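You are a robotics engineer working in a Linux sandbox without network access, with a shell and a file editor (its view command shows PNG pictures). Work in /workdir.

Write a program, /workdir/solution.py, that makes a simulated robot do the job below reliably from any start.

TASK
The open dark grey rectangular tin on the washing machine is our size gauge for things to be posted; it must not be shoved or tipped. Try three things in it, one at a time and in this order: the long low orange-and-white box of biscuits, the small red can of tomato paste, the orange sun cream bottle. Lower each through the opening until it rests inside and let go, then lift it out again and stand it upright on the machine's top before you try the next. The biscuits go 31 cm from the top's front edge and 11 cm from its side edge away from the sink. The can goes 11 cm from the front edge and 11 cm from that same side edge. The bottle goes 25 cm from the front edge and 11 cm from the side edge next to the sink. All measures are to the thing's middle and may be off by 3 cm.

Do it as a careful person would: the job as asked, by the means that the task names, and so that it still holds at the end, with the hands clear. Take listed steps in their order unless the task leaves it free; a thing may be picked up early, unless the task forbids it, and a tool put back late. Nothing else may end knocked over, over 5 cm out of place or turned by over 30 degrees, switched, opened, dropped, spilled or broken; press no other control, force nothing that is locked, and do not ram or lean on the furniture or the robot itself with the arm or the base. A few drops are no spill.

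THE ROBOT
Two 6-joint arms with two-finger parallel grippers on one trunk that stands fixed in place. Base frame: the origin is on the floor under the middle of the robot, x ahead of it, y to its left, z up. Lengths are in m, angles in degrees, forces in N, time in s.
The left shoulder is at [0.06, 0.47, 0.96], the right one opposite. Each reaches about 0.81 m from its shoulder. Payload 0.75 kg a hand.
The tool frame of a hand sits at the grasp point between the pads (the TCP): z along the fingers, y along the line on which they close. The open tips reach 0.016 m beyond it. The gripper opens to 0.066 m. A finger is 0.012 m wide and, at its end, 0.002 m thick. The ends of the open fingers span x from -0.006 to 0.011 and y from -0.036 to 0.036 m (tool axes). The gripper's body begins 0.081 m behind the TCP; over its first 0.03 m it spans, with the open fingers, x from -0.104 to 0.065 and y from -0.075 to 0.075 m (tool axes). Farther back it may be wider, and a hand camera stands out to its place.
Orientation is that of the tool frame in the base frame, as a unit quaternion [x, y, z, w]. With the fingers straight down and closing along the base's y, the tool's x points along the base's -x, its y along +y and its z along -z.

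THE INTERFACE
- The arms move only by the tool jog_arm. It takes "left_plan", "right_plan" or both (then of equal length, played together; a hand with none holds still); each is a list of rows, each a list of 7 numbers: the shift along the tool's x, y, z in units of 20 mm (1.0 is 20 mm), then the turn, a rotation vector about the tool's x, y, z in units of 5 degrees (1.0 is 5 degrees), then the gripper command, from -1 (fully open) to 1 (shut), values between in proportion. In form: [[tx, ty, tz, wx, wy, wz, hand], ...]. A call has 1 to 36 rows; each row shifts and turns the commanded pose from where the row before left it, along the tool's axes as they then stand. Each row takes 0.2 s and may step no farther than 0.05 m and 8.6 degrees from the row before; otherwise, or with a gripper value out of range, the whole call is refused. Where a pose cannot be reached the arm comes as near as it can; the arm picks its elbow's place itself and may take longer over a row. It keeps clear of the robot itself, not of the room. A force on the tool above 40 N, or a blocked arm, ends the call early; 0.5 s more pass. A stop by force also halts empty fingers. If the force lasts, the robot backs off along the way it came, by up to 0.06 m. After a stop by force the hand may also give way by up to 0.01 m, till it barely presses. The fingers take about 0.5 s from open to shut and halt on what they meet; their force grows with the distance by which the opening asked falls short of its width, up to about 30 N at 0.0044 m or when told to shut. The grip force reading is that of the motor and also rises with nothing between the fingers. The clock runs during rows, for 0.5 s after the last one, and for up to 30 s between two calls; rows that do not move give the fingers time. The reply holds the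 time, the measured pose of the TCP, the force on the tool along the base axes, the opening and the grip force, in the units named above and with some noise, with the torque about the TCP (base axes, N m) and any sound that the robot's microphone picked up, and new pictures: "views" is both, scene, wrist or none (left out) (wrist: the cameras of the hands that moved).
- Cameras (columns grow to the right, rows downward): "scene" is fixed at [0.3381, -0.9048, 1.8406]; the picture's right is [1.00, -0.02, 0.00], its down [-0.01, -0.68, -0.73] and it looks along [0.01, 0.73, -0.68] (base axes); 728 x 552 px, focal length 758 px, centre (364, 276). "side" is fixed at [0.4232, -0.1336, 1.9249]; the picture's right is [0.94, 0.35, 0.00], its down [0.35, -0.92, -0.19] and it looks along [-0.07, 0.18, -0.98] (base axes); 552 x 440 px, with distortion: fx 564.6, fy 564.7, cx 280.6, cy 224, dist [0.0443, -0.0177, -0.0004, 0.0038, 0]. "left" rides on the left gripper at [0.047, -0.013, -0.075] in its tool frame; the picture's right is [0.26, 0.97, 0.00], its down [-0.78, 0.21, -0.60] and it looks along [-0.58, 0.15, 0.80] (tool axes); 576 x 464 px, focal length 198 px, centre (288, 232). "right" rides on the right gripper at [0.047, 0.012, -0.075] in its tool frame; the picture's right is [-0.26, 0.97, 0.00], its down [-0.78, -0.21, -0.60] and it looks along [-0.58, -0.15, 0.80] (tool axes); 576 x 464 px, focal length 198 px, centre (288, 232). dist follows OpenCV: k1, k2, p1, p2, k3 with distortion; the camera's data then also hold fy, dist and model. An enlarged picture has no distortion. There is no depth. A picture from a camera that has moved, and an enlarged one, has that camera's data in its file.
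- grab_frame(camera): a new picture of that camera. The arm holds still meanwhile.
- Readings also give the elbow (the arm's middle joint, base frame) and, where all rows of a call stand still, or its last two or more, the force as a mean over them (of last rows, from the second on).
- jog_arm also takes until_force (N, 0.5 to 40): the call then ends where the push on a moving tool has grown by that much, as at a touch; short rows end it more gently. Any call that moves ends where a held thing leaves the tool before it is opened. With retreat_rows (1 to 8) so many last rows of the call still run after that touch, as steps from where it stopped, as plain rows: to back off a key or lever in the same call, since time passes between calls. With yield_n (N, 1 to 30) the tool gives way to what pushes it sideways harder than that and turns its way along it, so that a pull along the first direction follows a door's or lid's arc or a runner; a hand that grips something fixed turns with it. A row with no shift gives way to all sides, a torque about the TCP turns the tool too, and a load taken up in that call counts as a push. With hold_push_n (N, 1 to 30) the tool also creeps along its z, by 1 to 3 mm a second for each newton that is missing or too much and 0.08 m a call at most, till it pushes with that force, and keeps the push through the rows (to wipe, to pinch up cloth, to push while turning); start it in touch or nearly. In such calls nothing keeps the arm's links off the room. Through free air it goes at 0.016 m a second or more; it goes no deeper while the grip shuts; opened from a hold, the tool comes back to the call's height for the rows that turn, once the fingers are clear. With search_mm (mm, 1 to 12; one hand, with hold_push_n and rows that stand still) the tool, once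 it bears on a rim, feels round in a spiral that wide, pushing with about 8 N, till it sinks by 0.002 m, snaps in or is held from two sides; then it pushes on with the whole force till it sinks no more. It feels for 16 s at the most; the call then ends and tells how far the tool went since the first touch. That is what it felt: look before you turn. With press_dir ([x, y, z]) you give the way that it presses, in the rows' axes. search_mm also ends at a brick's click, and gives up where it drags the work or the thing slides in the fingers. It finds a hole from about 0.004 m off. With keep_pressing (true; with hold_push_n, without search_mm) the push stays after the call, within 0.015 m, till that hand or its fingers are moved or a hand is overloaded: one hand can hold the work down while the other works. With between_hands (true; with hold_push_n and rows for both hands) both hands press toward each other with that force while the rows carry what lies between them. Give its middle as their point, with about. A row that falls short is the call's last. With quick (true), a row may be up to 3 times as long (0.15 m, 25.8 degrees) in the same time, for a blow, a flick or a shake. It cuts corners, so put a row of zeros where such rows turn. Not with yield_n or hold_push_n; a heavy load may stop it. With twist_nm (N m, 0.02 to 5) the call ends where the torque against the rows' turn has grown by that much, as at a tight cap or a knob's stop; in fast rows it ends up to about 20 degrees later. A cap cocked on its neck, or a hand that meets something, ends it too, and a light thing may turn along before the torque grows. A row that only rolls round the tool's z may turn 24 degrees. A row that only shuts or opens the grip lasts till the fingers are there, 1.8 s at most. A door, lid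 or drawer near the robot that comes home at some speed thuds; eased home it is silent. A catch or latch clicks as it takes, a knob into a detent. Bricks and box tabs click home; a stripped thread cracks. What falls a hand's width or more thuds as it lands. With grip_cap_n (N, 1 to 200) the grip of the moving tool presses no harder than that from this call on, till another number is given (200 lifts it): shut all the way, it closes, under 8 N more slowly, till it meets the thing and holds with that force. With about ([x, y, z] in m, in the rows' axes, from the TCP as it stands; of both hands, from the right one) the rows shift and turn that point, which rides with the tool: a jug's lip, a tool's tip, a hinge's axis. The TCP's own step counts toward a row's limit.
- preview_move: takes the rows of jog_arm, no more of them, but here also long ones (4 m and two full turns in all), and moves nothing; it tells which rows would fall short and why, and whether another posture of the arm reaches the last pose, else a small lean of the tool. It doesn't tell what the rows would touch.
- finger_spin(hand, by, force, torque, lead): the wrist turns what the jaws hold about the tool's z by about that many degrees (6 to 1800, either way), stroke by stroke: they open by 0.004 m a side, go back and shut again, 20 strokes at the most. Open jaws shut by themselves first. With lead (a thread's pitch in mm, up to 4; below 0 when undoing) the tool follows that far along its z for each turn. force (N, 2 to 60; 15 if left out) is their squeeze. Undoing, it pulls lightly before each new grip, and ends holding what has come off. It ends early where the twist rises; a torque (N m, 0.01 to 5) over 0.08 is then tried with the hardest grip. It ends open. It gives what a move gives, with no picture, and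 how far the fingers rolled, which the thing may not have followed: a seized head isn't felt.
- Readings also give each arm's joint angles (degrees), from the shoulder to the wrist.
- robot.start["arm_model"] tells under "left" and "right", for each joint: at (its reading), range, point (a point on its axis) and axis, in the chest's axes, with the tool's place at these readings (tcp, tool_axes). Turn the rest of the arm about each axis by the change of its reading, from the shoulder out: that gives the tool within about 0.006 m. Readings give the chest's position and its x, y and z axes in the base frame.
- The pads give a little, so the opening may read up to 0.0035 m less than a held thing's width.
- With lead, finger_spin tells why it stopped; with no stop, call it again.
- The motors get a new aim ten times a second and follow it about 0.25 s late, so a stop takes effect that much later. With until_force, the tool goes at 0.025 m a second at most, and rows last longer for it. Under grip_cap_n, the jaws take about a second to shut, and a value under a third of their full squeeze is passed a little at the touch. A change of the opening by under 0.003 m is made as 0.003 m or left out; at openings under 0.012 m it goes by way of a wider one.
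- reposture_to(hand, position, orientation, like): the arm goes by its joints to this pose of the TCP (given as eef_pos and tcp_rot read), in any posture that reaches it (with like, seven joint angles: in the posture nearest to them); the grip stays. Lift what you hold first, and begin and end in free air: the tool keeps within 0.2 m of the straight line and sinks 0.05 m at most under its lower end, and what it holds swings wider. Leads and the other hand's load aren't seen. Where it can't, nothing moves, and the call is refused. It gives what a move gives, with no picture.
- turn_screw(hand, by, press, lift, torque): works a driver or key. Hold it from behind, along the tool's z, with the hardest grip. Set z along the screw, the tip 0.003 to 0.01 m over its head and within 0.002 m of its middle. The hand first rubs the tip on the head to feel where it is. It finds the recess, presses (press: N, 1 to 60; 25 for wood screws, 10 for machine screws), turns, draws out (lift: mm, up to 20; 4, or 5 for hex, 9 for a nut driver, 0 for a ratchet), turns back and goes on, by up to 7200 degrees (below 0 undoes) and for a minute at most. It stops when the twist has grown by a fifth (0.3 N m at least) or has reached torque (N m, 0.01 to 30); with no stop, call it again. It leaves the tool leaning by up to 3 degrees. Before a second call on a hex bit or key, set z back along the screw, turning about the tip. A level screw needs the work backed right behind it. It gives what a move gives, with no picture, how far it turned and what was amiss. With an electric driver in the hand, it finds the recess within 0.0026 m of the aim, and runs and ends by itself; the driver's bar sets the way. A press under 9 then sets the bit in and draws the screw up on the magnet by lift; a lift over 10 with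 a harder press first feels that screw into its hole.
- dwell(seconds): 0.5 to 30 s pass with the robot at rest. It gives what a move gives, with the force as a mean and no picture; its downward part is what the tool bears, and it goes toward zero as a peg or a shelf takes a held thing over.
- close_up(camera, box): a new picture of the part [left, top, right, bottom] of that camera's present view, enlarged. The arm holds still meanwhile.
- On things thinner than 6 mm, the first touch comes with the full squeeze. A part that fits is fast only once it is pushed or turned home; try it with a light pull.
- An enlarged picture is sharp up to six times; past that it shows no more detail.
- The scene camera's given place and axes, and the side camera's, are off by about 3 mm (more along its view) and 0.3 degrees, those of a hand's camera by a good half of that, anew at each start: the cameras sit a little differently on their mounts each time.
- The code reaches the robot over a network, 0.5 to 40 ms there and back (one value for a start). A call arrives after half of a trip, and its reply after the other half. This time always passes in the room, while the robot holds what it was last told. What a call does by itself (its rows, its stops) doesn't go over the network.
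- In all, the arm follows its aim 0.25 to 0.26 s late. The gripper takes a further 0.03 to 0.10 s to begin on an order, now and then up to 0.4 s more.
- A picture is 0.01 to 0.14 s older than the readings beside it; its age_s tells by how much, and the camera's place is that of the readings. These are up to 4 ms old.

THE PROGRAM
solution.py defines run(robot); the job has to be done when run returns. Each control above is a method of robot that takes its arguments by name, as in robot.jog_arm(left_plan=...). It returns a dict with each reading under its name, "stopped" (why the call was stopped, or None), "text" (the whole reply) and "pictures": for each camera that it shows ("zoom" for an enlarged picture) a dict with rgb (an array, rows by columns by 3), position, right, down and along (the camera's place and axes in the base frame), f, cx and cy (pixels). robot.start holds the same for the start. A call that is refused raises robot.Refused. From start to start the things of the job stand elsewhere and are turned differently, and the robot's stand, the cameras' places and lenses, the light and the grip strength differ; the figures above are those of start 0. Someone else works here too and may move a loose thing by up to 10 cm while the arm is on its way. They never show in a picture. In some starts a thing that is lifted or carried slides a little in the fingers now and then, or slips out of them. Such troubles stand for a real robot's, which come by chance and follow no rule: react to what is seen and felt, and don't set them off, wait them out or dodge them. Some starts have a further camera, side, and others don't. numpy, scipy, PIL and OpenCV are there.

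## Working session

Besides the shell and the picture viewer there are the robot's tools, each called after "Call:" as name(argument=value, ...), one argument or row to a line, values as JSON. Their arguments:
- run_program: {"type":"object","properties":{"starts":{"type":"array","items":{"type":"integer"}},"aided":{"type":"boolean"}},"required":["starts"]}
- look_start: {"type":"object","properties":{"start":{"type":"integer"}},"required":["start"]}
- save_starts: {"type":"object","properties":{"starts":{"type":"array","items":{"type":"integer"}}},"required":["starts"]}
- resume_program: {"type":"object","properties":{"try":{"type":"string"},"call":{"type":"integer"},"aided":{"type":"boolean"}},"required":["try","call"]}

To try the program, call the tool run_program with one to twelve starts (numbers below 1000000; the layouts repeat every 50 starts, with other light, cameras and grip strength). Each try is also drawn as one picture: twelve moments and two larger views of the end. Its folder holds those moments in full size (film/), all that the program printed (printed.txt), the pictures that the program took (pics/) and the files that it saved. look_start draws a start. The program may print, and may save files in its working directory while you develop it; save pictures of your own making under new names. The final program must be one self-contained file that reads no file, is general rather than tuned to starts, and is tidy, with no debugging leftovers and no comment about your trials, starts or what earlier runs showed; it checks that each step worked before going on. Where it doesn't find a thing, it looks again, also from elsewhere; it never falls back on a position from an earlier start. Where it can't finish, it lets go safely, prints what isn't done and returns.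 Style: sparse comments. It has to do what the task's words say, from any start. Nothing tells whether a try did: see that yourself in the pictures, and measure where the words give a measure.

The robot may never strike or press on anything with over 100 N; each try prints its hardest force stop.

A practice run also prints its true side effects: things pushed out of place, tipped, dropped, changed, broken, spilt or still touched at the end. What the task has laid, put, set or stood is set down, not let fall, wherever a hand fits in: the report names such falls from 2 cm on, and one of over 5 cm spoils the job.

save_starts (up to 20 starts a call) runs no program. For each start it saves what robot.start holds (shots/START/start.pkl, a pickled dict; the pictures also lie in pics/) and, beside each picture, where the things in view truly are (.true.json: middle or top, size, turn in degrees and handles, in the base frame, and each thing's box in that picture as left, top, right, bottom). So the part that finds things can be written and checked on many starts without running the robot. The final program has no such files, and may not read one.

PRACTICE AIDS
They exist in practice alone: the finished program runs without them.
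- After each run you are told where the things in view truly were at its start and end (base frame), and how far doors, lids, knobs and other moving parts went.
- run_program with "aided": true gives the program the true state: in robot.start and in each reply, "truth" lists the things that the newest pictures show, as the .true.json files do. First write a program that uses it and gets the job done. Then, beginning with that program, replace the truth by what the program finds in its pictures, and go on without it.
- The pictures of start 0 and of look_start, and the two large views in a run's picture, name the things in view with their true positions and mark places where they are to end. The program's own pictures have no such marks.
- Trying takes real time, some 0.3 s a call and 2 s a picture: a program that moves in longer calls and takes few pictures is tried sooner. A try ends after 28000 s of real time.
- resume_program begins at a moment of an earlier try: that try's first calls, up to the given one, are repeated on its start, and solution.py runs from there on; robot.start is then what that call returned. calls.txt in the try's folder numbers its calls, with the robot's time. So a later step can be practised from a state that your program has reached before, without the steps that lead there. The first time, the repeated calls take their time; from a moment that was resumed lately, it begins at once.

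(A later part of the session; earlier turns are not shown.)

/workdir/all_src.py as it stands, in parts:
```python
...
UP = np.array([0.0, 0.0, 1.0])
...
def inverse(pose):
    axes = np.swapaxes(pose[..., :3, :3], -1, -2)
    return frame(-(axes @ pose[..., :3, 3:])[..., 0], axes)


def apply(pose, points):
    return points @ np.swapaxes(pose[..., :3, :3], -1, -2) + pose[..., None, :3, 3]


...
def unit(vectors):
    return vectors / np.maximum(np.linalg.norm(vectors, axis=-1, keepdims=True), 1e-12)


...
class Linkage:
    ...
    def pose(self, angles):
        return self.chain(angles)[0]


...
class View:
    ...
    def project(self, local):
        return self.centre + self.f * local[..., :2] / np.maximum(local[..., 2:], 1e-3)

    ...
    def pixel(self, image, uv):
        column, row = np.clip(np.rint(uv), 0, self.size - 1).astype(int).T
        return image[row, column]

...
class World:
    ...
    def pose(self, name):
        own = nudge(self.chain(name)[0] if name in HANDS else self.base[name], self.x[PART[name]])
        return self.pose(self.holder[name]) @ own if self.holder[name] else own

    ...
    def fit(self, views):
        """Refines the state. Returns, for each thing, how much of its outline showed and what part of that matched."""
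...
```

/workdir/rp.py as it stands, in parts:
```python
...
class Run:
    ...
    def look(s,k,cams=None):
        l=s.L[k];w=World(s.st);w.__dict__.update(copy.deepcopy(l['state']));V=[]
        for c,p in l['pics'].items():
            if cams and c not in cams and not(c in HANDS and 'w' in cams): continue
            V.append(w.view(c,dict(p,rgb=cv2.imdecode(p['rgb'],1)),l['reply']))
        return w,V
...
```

View /workdir/v/a.png

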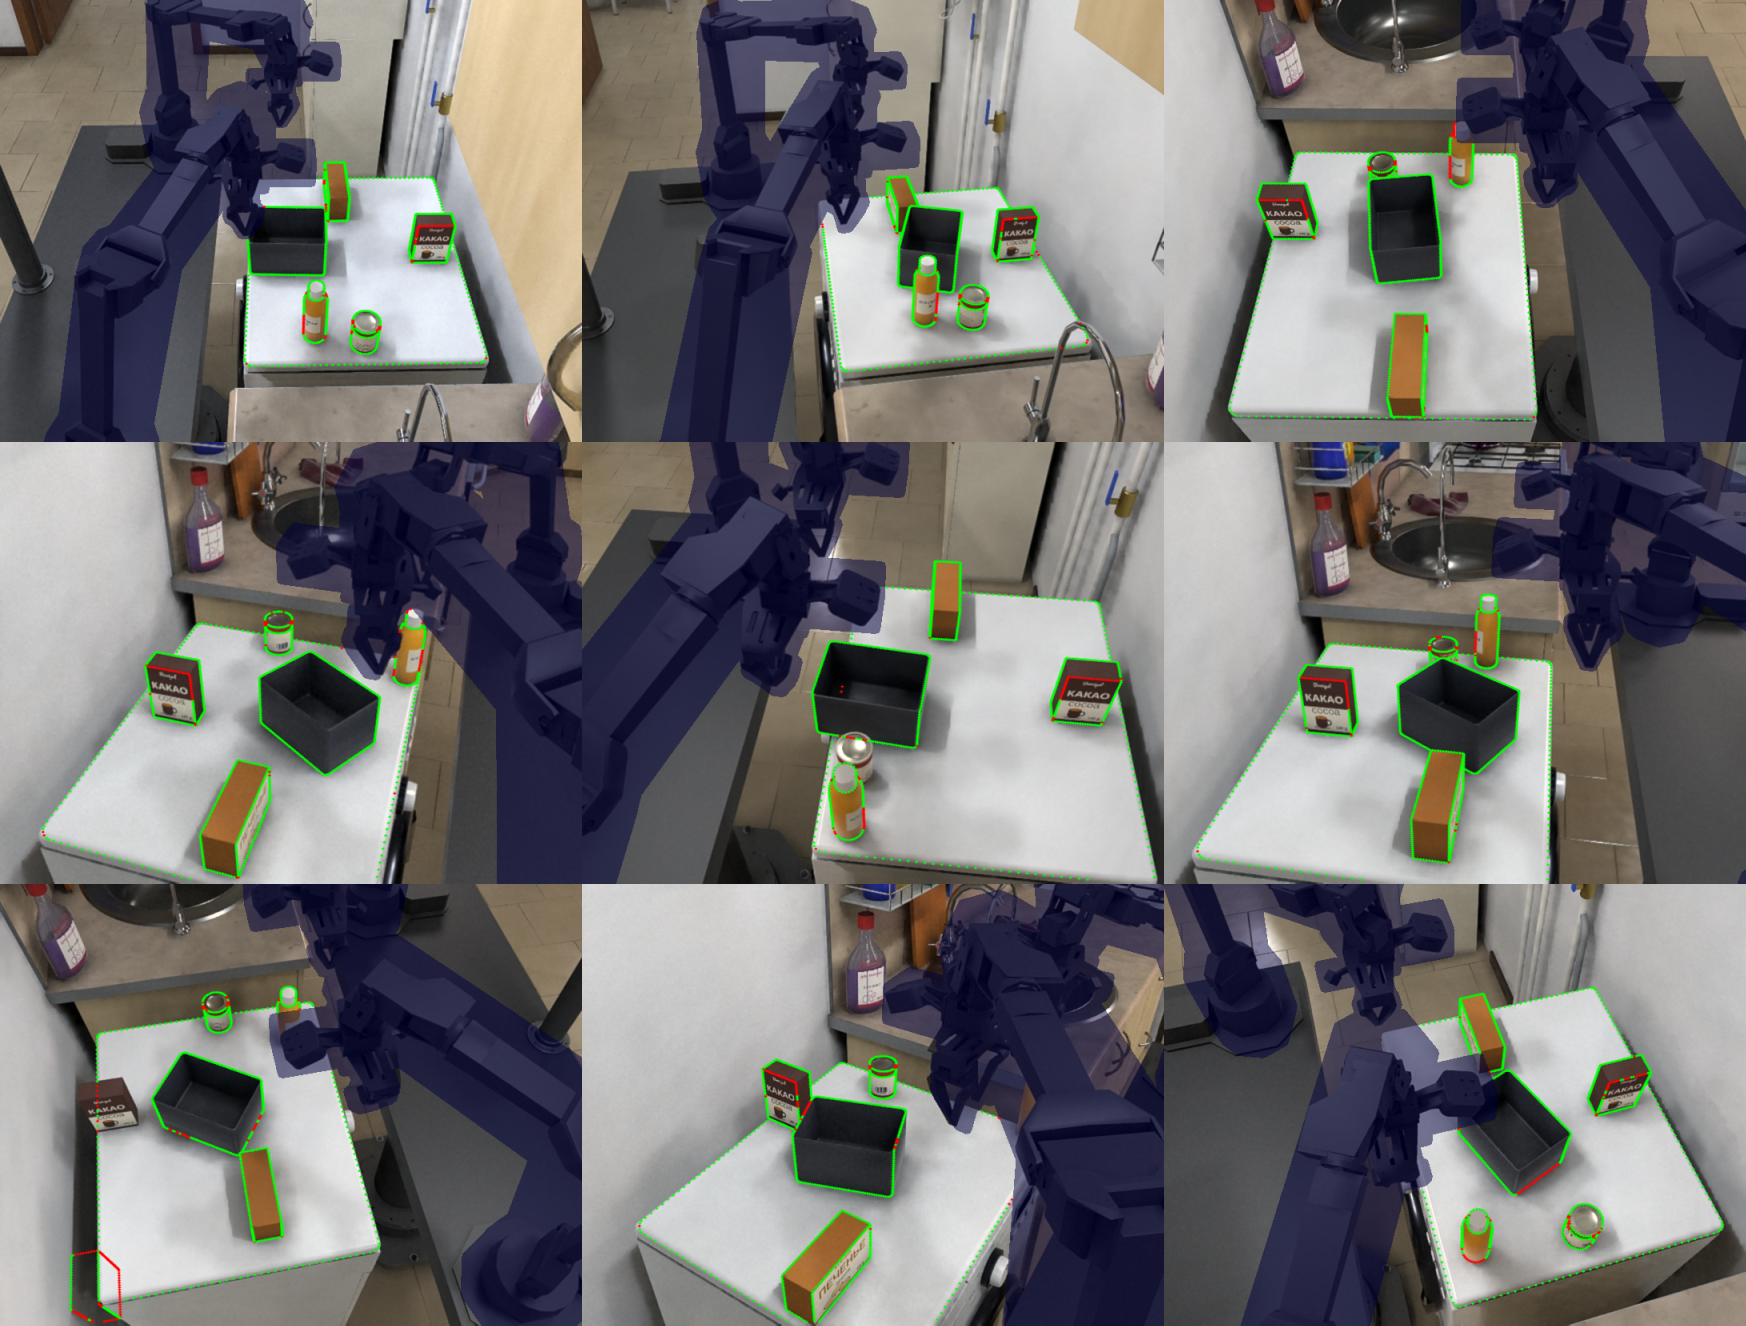

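```bash
cd /workdir; export OMP_NUM_THREADS=1 OPENBLAS_NUM_THREADS=1; python3 rp.py 007 "[2,22,23,25,28,31,32,34]" can
```

```text
2 {'top': '22/0.93', 'tin': '31/0.94', 'biscuits': '20/0.97', 'can': '21/0.55', 'bottle': '15/0.77', 'cocoa': '23/0.70'}
22 {'top': '18/0.99', 'tin': '15/0.86', 'biscuits': '10/0.86', 'can': '17/0.55', 'bottle': '10/0.64', 'cocoa': '14/0.69'}
23 {'top': '17/0.99', 'tin': '18/0.91', 'biscuits': '19/0.97', 'can': '16/0.72', 'bottle': '8/0.70', 'cocoa': '18/0.72'}
25 {'top': '16/1.00', 'tin': '18/0.93', 'biscuits': '20/0.97', 'can': '11/0.92', 'bottle': '7/0.68', 'cocoa': '18/0.72'}
28 {'top': '18/0.98', 'tin': '21/0.95', 'biscuits': '22/0.94', 'can': '9/0.91', 'bottle': '11/0.87', 'cocoa': '22/0.76'}
31 {'top': '17/0.98', 'tin': '25/0.96', 'biscuits': '24/0.96', 'can': '11/0.58', 'bottle': '11/0.87', 'cocoa': '23/0.78'}
32 {'top': '18/0.96', 'tin': '26/0.94', 'biscuits': '22/0.96', 'can': '11/0.24', 'bottle': '18/0.82', 'cocoa': '21/0.76'}
34 {'top': '22/0.99', 'tin': '37/0.88', 'biscuits': '28/0.96', 'bottle': '14/0.82', 'cocoa': '21/0.72'}
```

View /workdir/v/a.png

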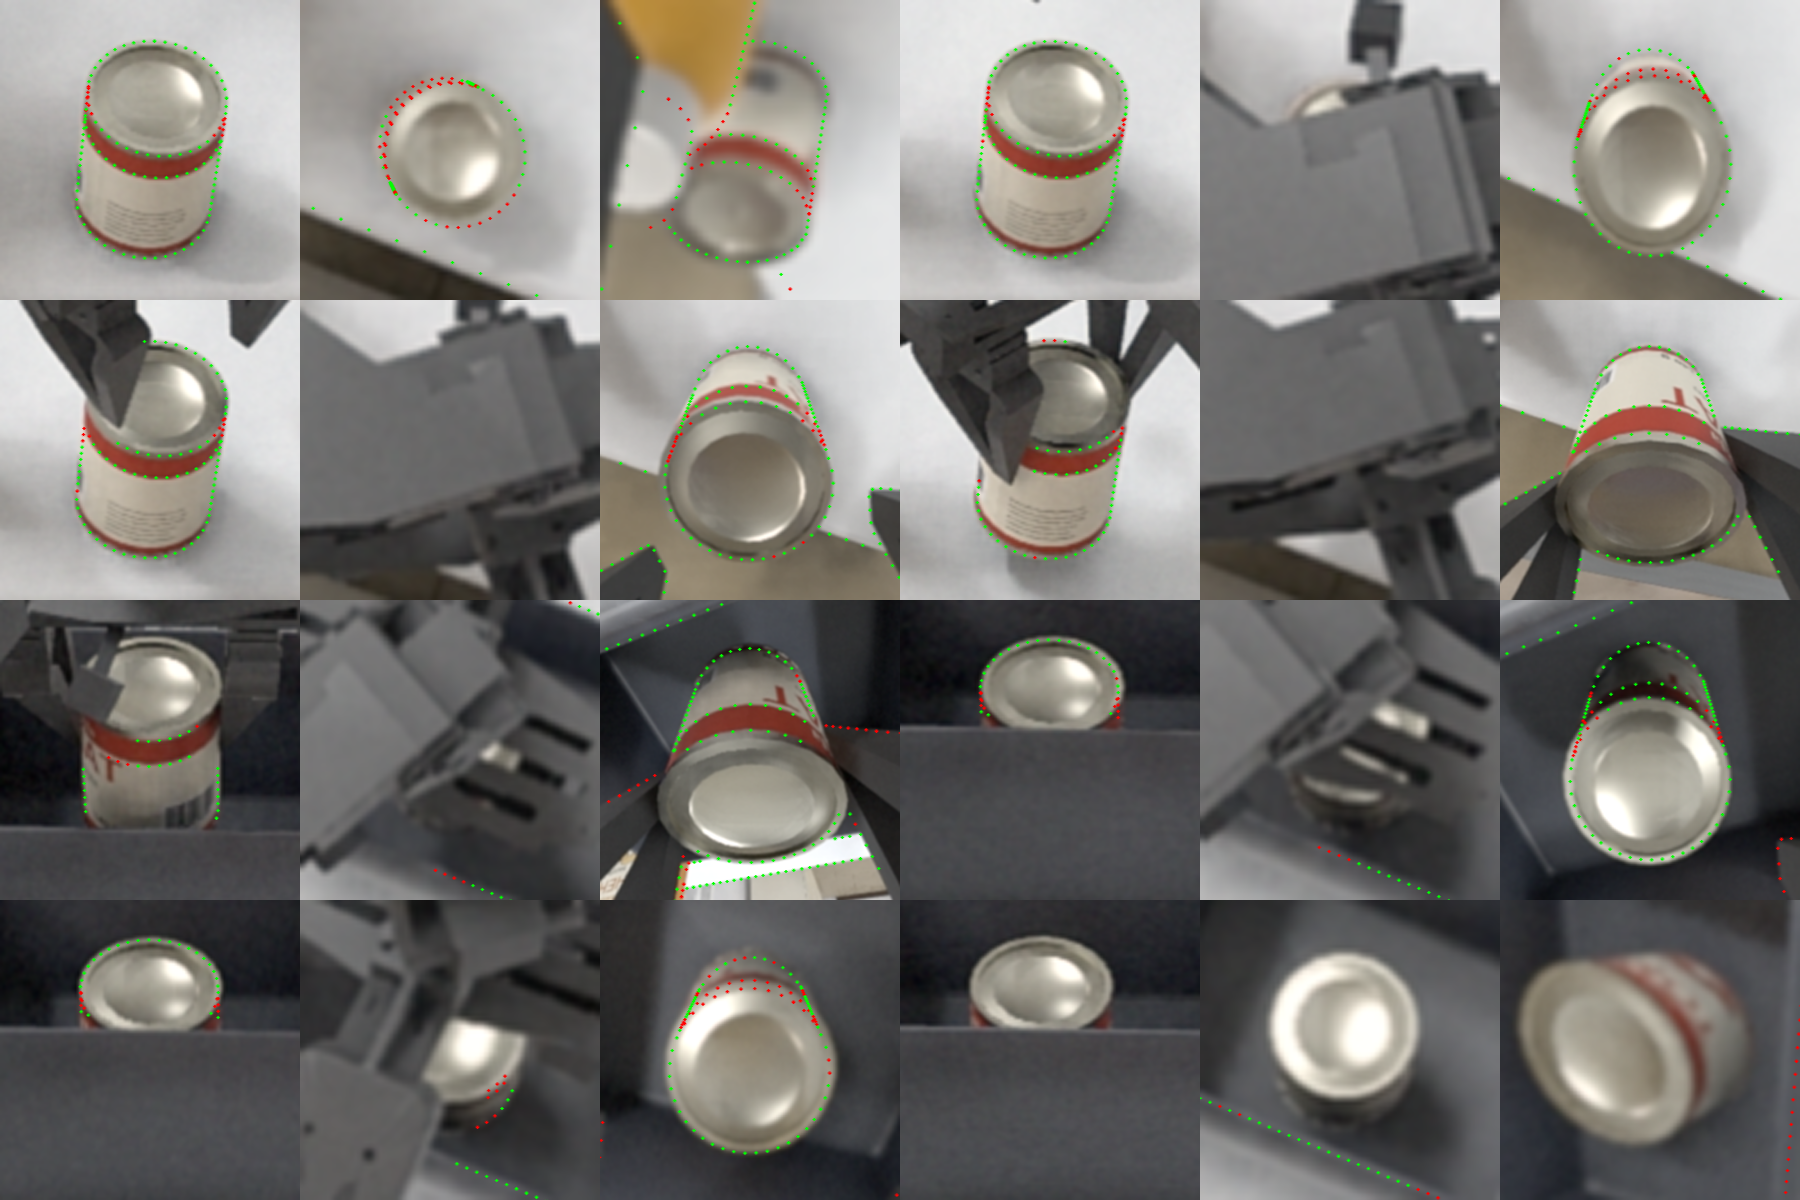

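```bash
cd /workdir; export OMP_NUM_THREADS=1 OPENBLAS_NUM_THREADS=1; grep -E ' c23[0-9] ' runs/007_start0/log.txt | cut -c1-150; python3 rp.py 007 "[1,2,22]"
```

```text
    c230 t199.0 r n1 tcp [ 500.6 -168.5  893.2] lag [ -4.4   1.7 -21.   -0.7   2.   -0.1] str 0.561 w 52.2 gf 30 F [-7.4, -4.6, -9.6]
    c231 t199.7 r n1 tcp [ 501.3 -168.2  898.2] lag [ -5.    1.9 -24.   -1.1   2.6  -0.1] str 0.562 w 52.2 gf 30 F [-4.4, -3.6, -9.5]
LOOK 25 c235 t200.8 cpu 0.1 right [ 0.5 -0.1  0.2  0.1  0.2 -0.1]  | top 16/1.00 | tin 18/0.93 e(-3 2 -1 -0.8d) | bis 20/0.97 e(-3 -0 1 -0.4d) | can* 
    c237 t209.8 r n19 tcp [ 342.9   58.5 1024.7] lag [ 1.5 -2.6 -1.1 -0.4  0.6 -0.4] str 0.596 w 52.2 gf 30 F [-14.2, -23.2, -10.4]
1 {'top': '22/0.99', 'tin': '36/0.85', 'biscuits': '27/0.97', 'bottle': '13/0.84', 'cocoa': '19/0.71'}
2 {'top': '22/0.93', 'tin': '31/0.94', 'biscuits': '20/0.97', 'can': '21/0.55', 'bottle': '15/0.77', 'cocoa': '23/0.70'}
22 {'top': '18/0.99', 'tin': '15/0.86', 'biscuits': '10/0.86', 'can': '17/0.55', 'bottle': '10/0.64', 'cocoa': '14/0.69'}
```

View /workdir/v/a.png

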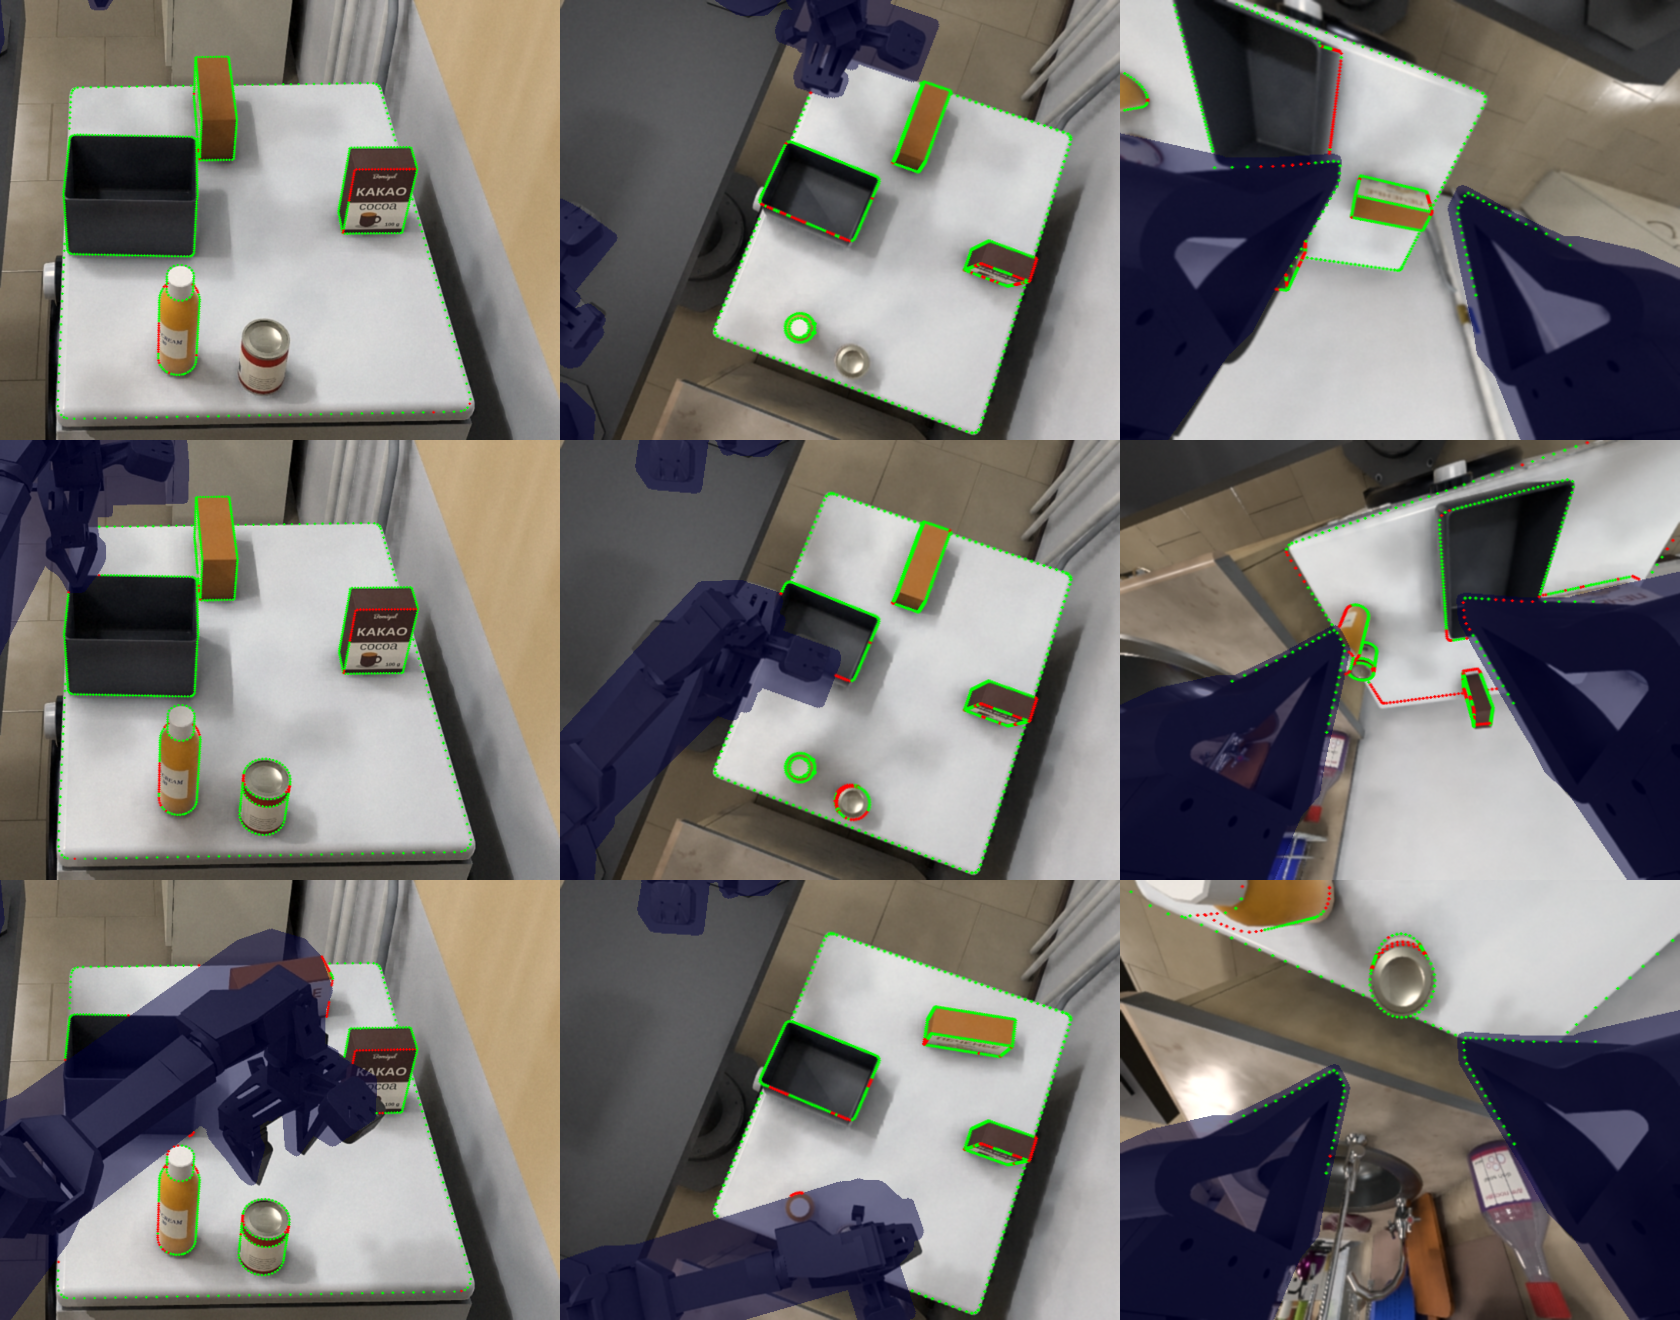

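```bash
cd /workdir; export OMP_NUM_THREADS=1 OPENBLAS_NUM_THREADS=1; python3 - <<'E'
from rp import *
R=Run('007');w,V=R.look(2);w.fit(V);v=V[0];B=inverse(w.pose(v.eye))
P=w.pose('cocoa');print(P[:3,:3])
for z in np.arange(-.055,.058,.004):
    pts=np.c_[np.linspace(-.035,.035,30),np.full(30,-.02*np.sign(P[1,1])),np.full(30,z)]
    print('%.3f'%z,np.median(v.pixel(v.rgb,v.project(apply(B@P,pts))),0),end=' | ')
print()
P=w.pose('can');e=w.pose(v.eye)[:3,3]-P[:3,3];e=unit(e*[1,1,0])
for z in np.arange(-.036,.037,.002):
    print('%.3f'%z,v.pixel(v.rgb,v.project(apply(B,(P[:3,3]+e*.026+z*UP)[None])))[0].round(2),end=' | ')
E
```

```text
[[ 1.      0.0074  0.0001]
 [-0.0074  1.     -0.0004]
 [-0.0001  0.0004  1.    ]]
-0.055 [0.1867 0.1495 0.15  ] | -0.051 [0.2131 0.1623 0.1444] | -0.047 [0.6797 0.642  0.5855] | -0.043 [0.538  0.505  0.4566] | -0.039 [0.6052 0.5595 0.5107] | -0.035 [0.7436 0.7094 0.6472] | -0.031 [0.7564 0.7212 0.6629] | -0.027 [0.7647 0.7309 0.667 ] | -0.023 [0.8017 0.7616 0.6992] | -0.019 [0.812  0.7714 0.7062] | -0.015 [0.8352 0.7951 0.7229] | -0.011 [0.7204 0.6841 0.6283] | -0.007 [0.8115 0.7672 0.7043] | -0.003 [0.8264 0.773  0.7068] | 0.001 [0.3062 0.2339 0.2113] | 0.005 [0.2564 0.1713 0.1536] | 0.009 [0.2482 0.1644 0.147 ] | 0.013 [0.4326 0.3597 0.3228] | 0.017 [0.5704 0.5127 0.4623] | 0.021 [0.4479 0.3859 0.3486] | 0.025 [0.3662 0.2979 0.2677] | 0.029 [0.2491 0.1643 0.148 ] | 0.033 [0.251  0.1661 0.1494] | 0.037 [0.2512 0.1662 0.1494] | 0.041 [0.2498 0.1686 0.1499] | 0.045 [0.2615 0.1732 0.1596] | 0.049 [0.2478 0.1635 0.1462] | 0.053 [0.2488 0.1604 0.1437] | 0.057 [0.2821 0.1881 0.1681] | 
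-0.036 [0.47 0.45 0.42] | -0.034 [0.43 0.31 0.26] | -0.032 [0.33 0.15 0.11] | -0.030 [0.36 0.16 0.12] | -0.028 [0.65 0.56 0.48] | -0.026 [0.61 0.55 0.48] | -0.024 [0.5  0.46 0.39] | -0.022 [0.53 0.48 0.41] | -0.020 [0.61 0.57 0.49] | -0.018 [0.55 0.51 0.44] | -0.016 [0.62 0.57 0.5 ] | -0.014 [0.55 0.5  0.43] | -0.012 [0.61 0.55 0.48] | -0.010 [0.5  0.45 0.38] | -0.008 [0.59 0.54 0.46] | -0.006 [0.62 0.56 0.48] | -0.004 [0.68 0.62 0.54] | -0.002 [0.68 0.62 0.53] | 0.000 [0.69 0.63 0.54] | 0.002 [0.69 0.63 0.54] | 0.004 [0.68 0.62 0.54] | 0.006 [0.69 0.63 0.54] | 0.008 [0.69 0.63 0.54] | 0.010 [0.69 0.63 0.54] | 0.012 [0.69 0.63 0.54] | 0.014 [0.73 0.6  0.52] | 0.016 [0.52 0.32 0.26] | 0.018 [0.43 0.15 0.1 ] | 0.020 [0.46 0.12 0.08] | 0.022 [0.46 0.12 0.07] | 0.024 [0.46 0.12 0.07] | 0.026 [0.43 0.12 0.07] | 0.028 [0.4  0.15 0.1 ] | 0.030 [0.35 0.28 0.22] | 0.032 [0.4  0.36 0.3 ] | 0.034 [0.66 0.63 0.55] | 0.036 [0.59 0.58 0.51] | 
```

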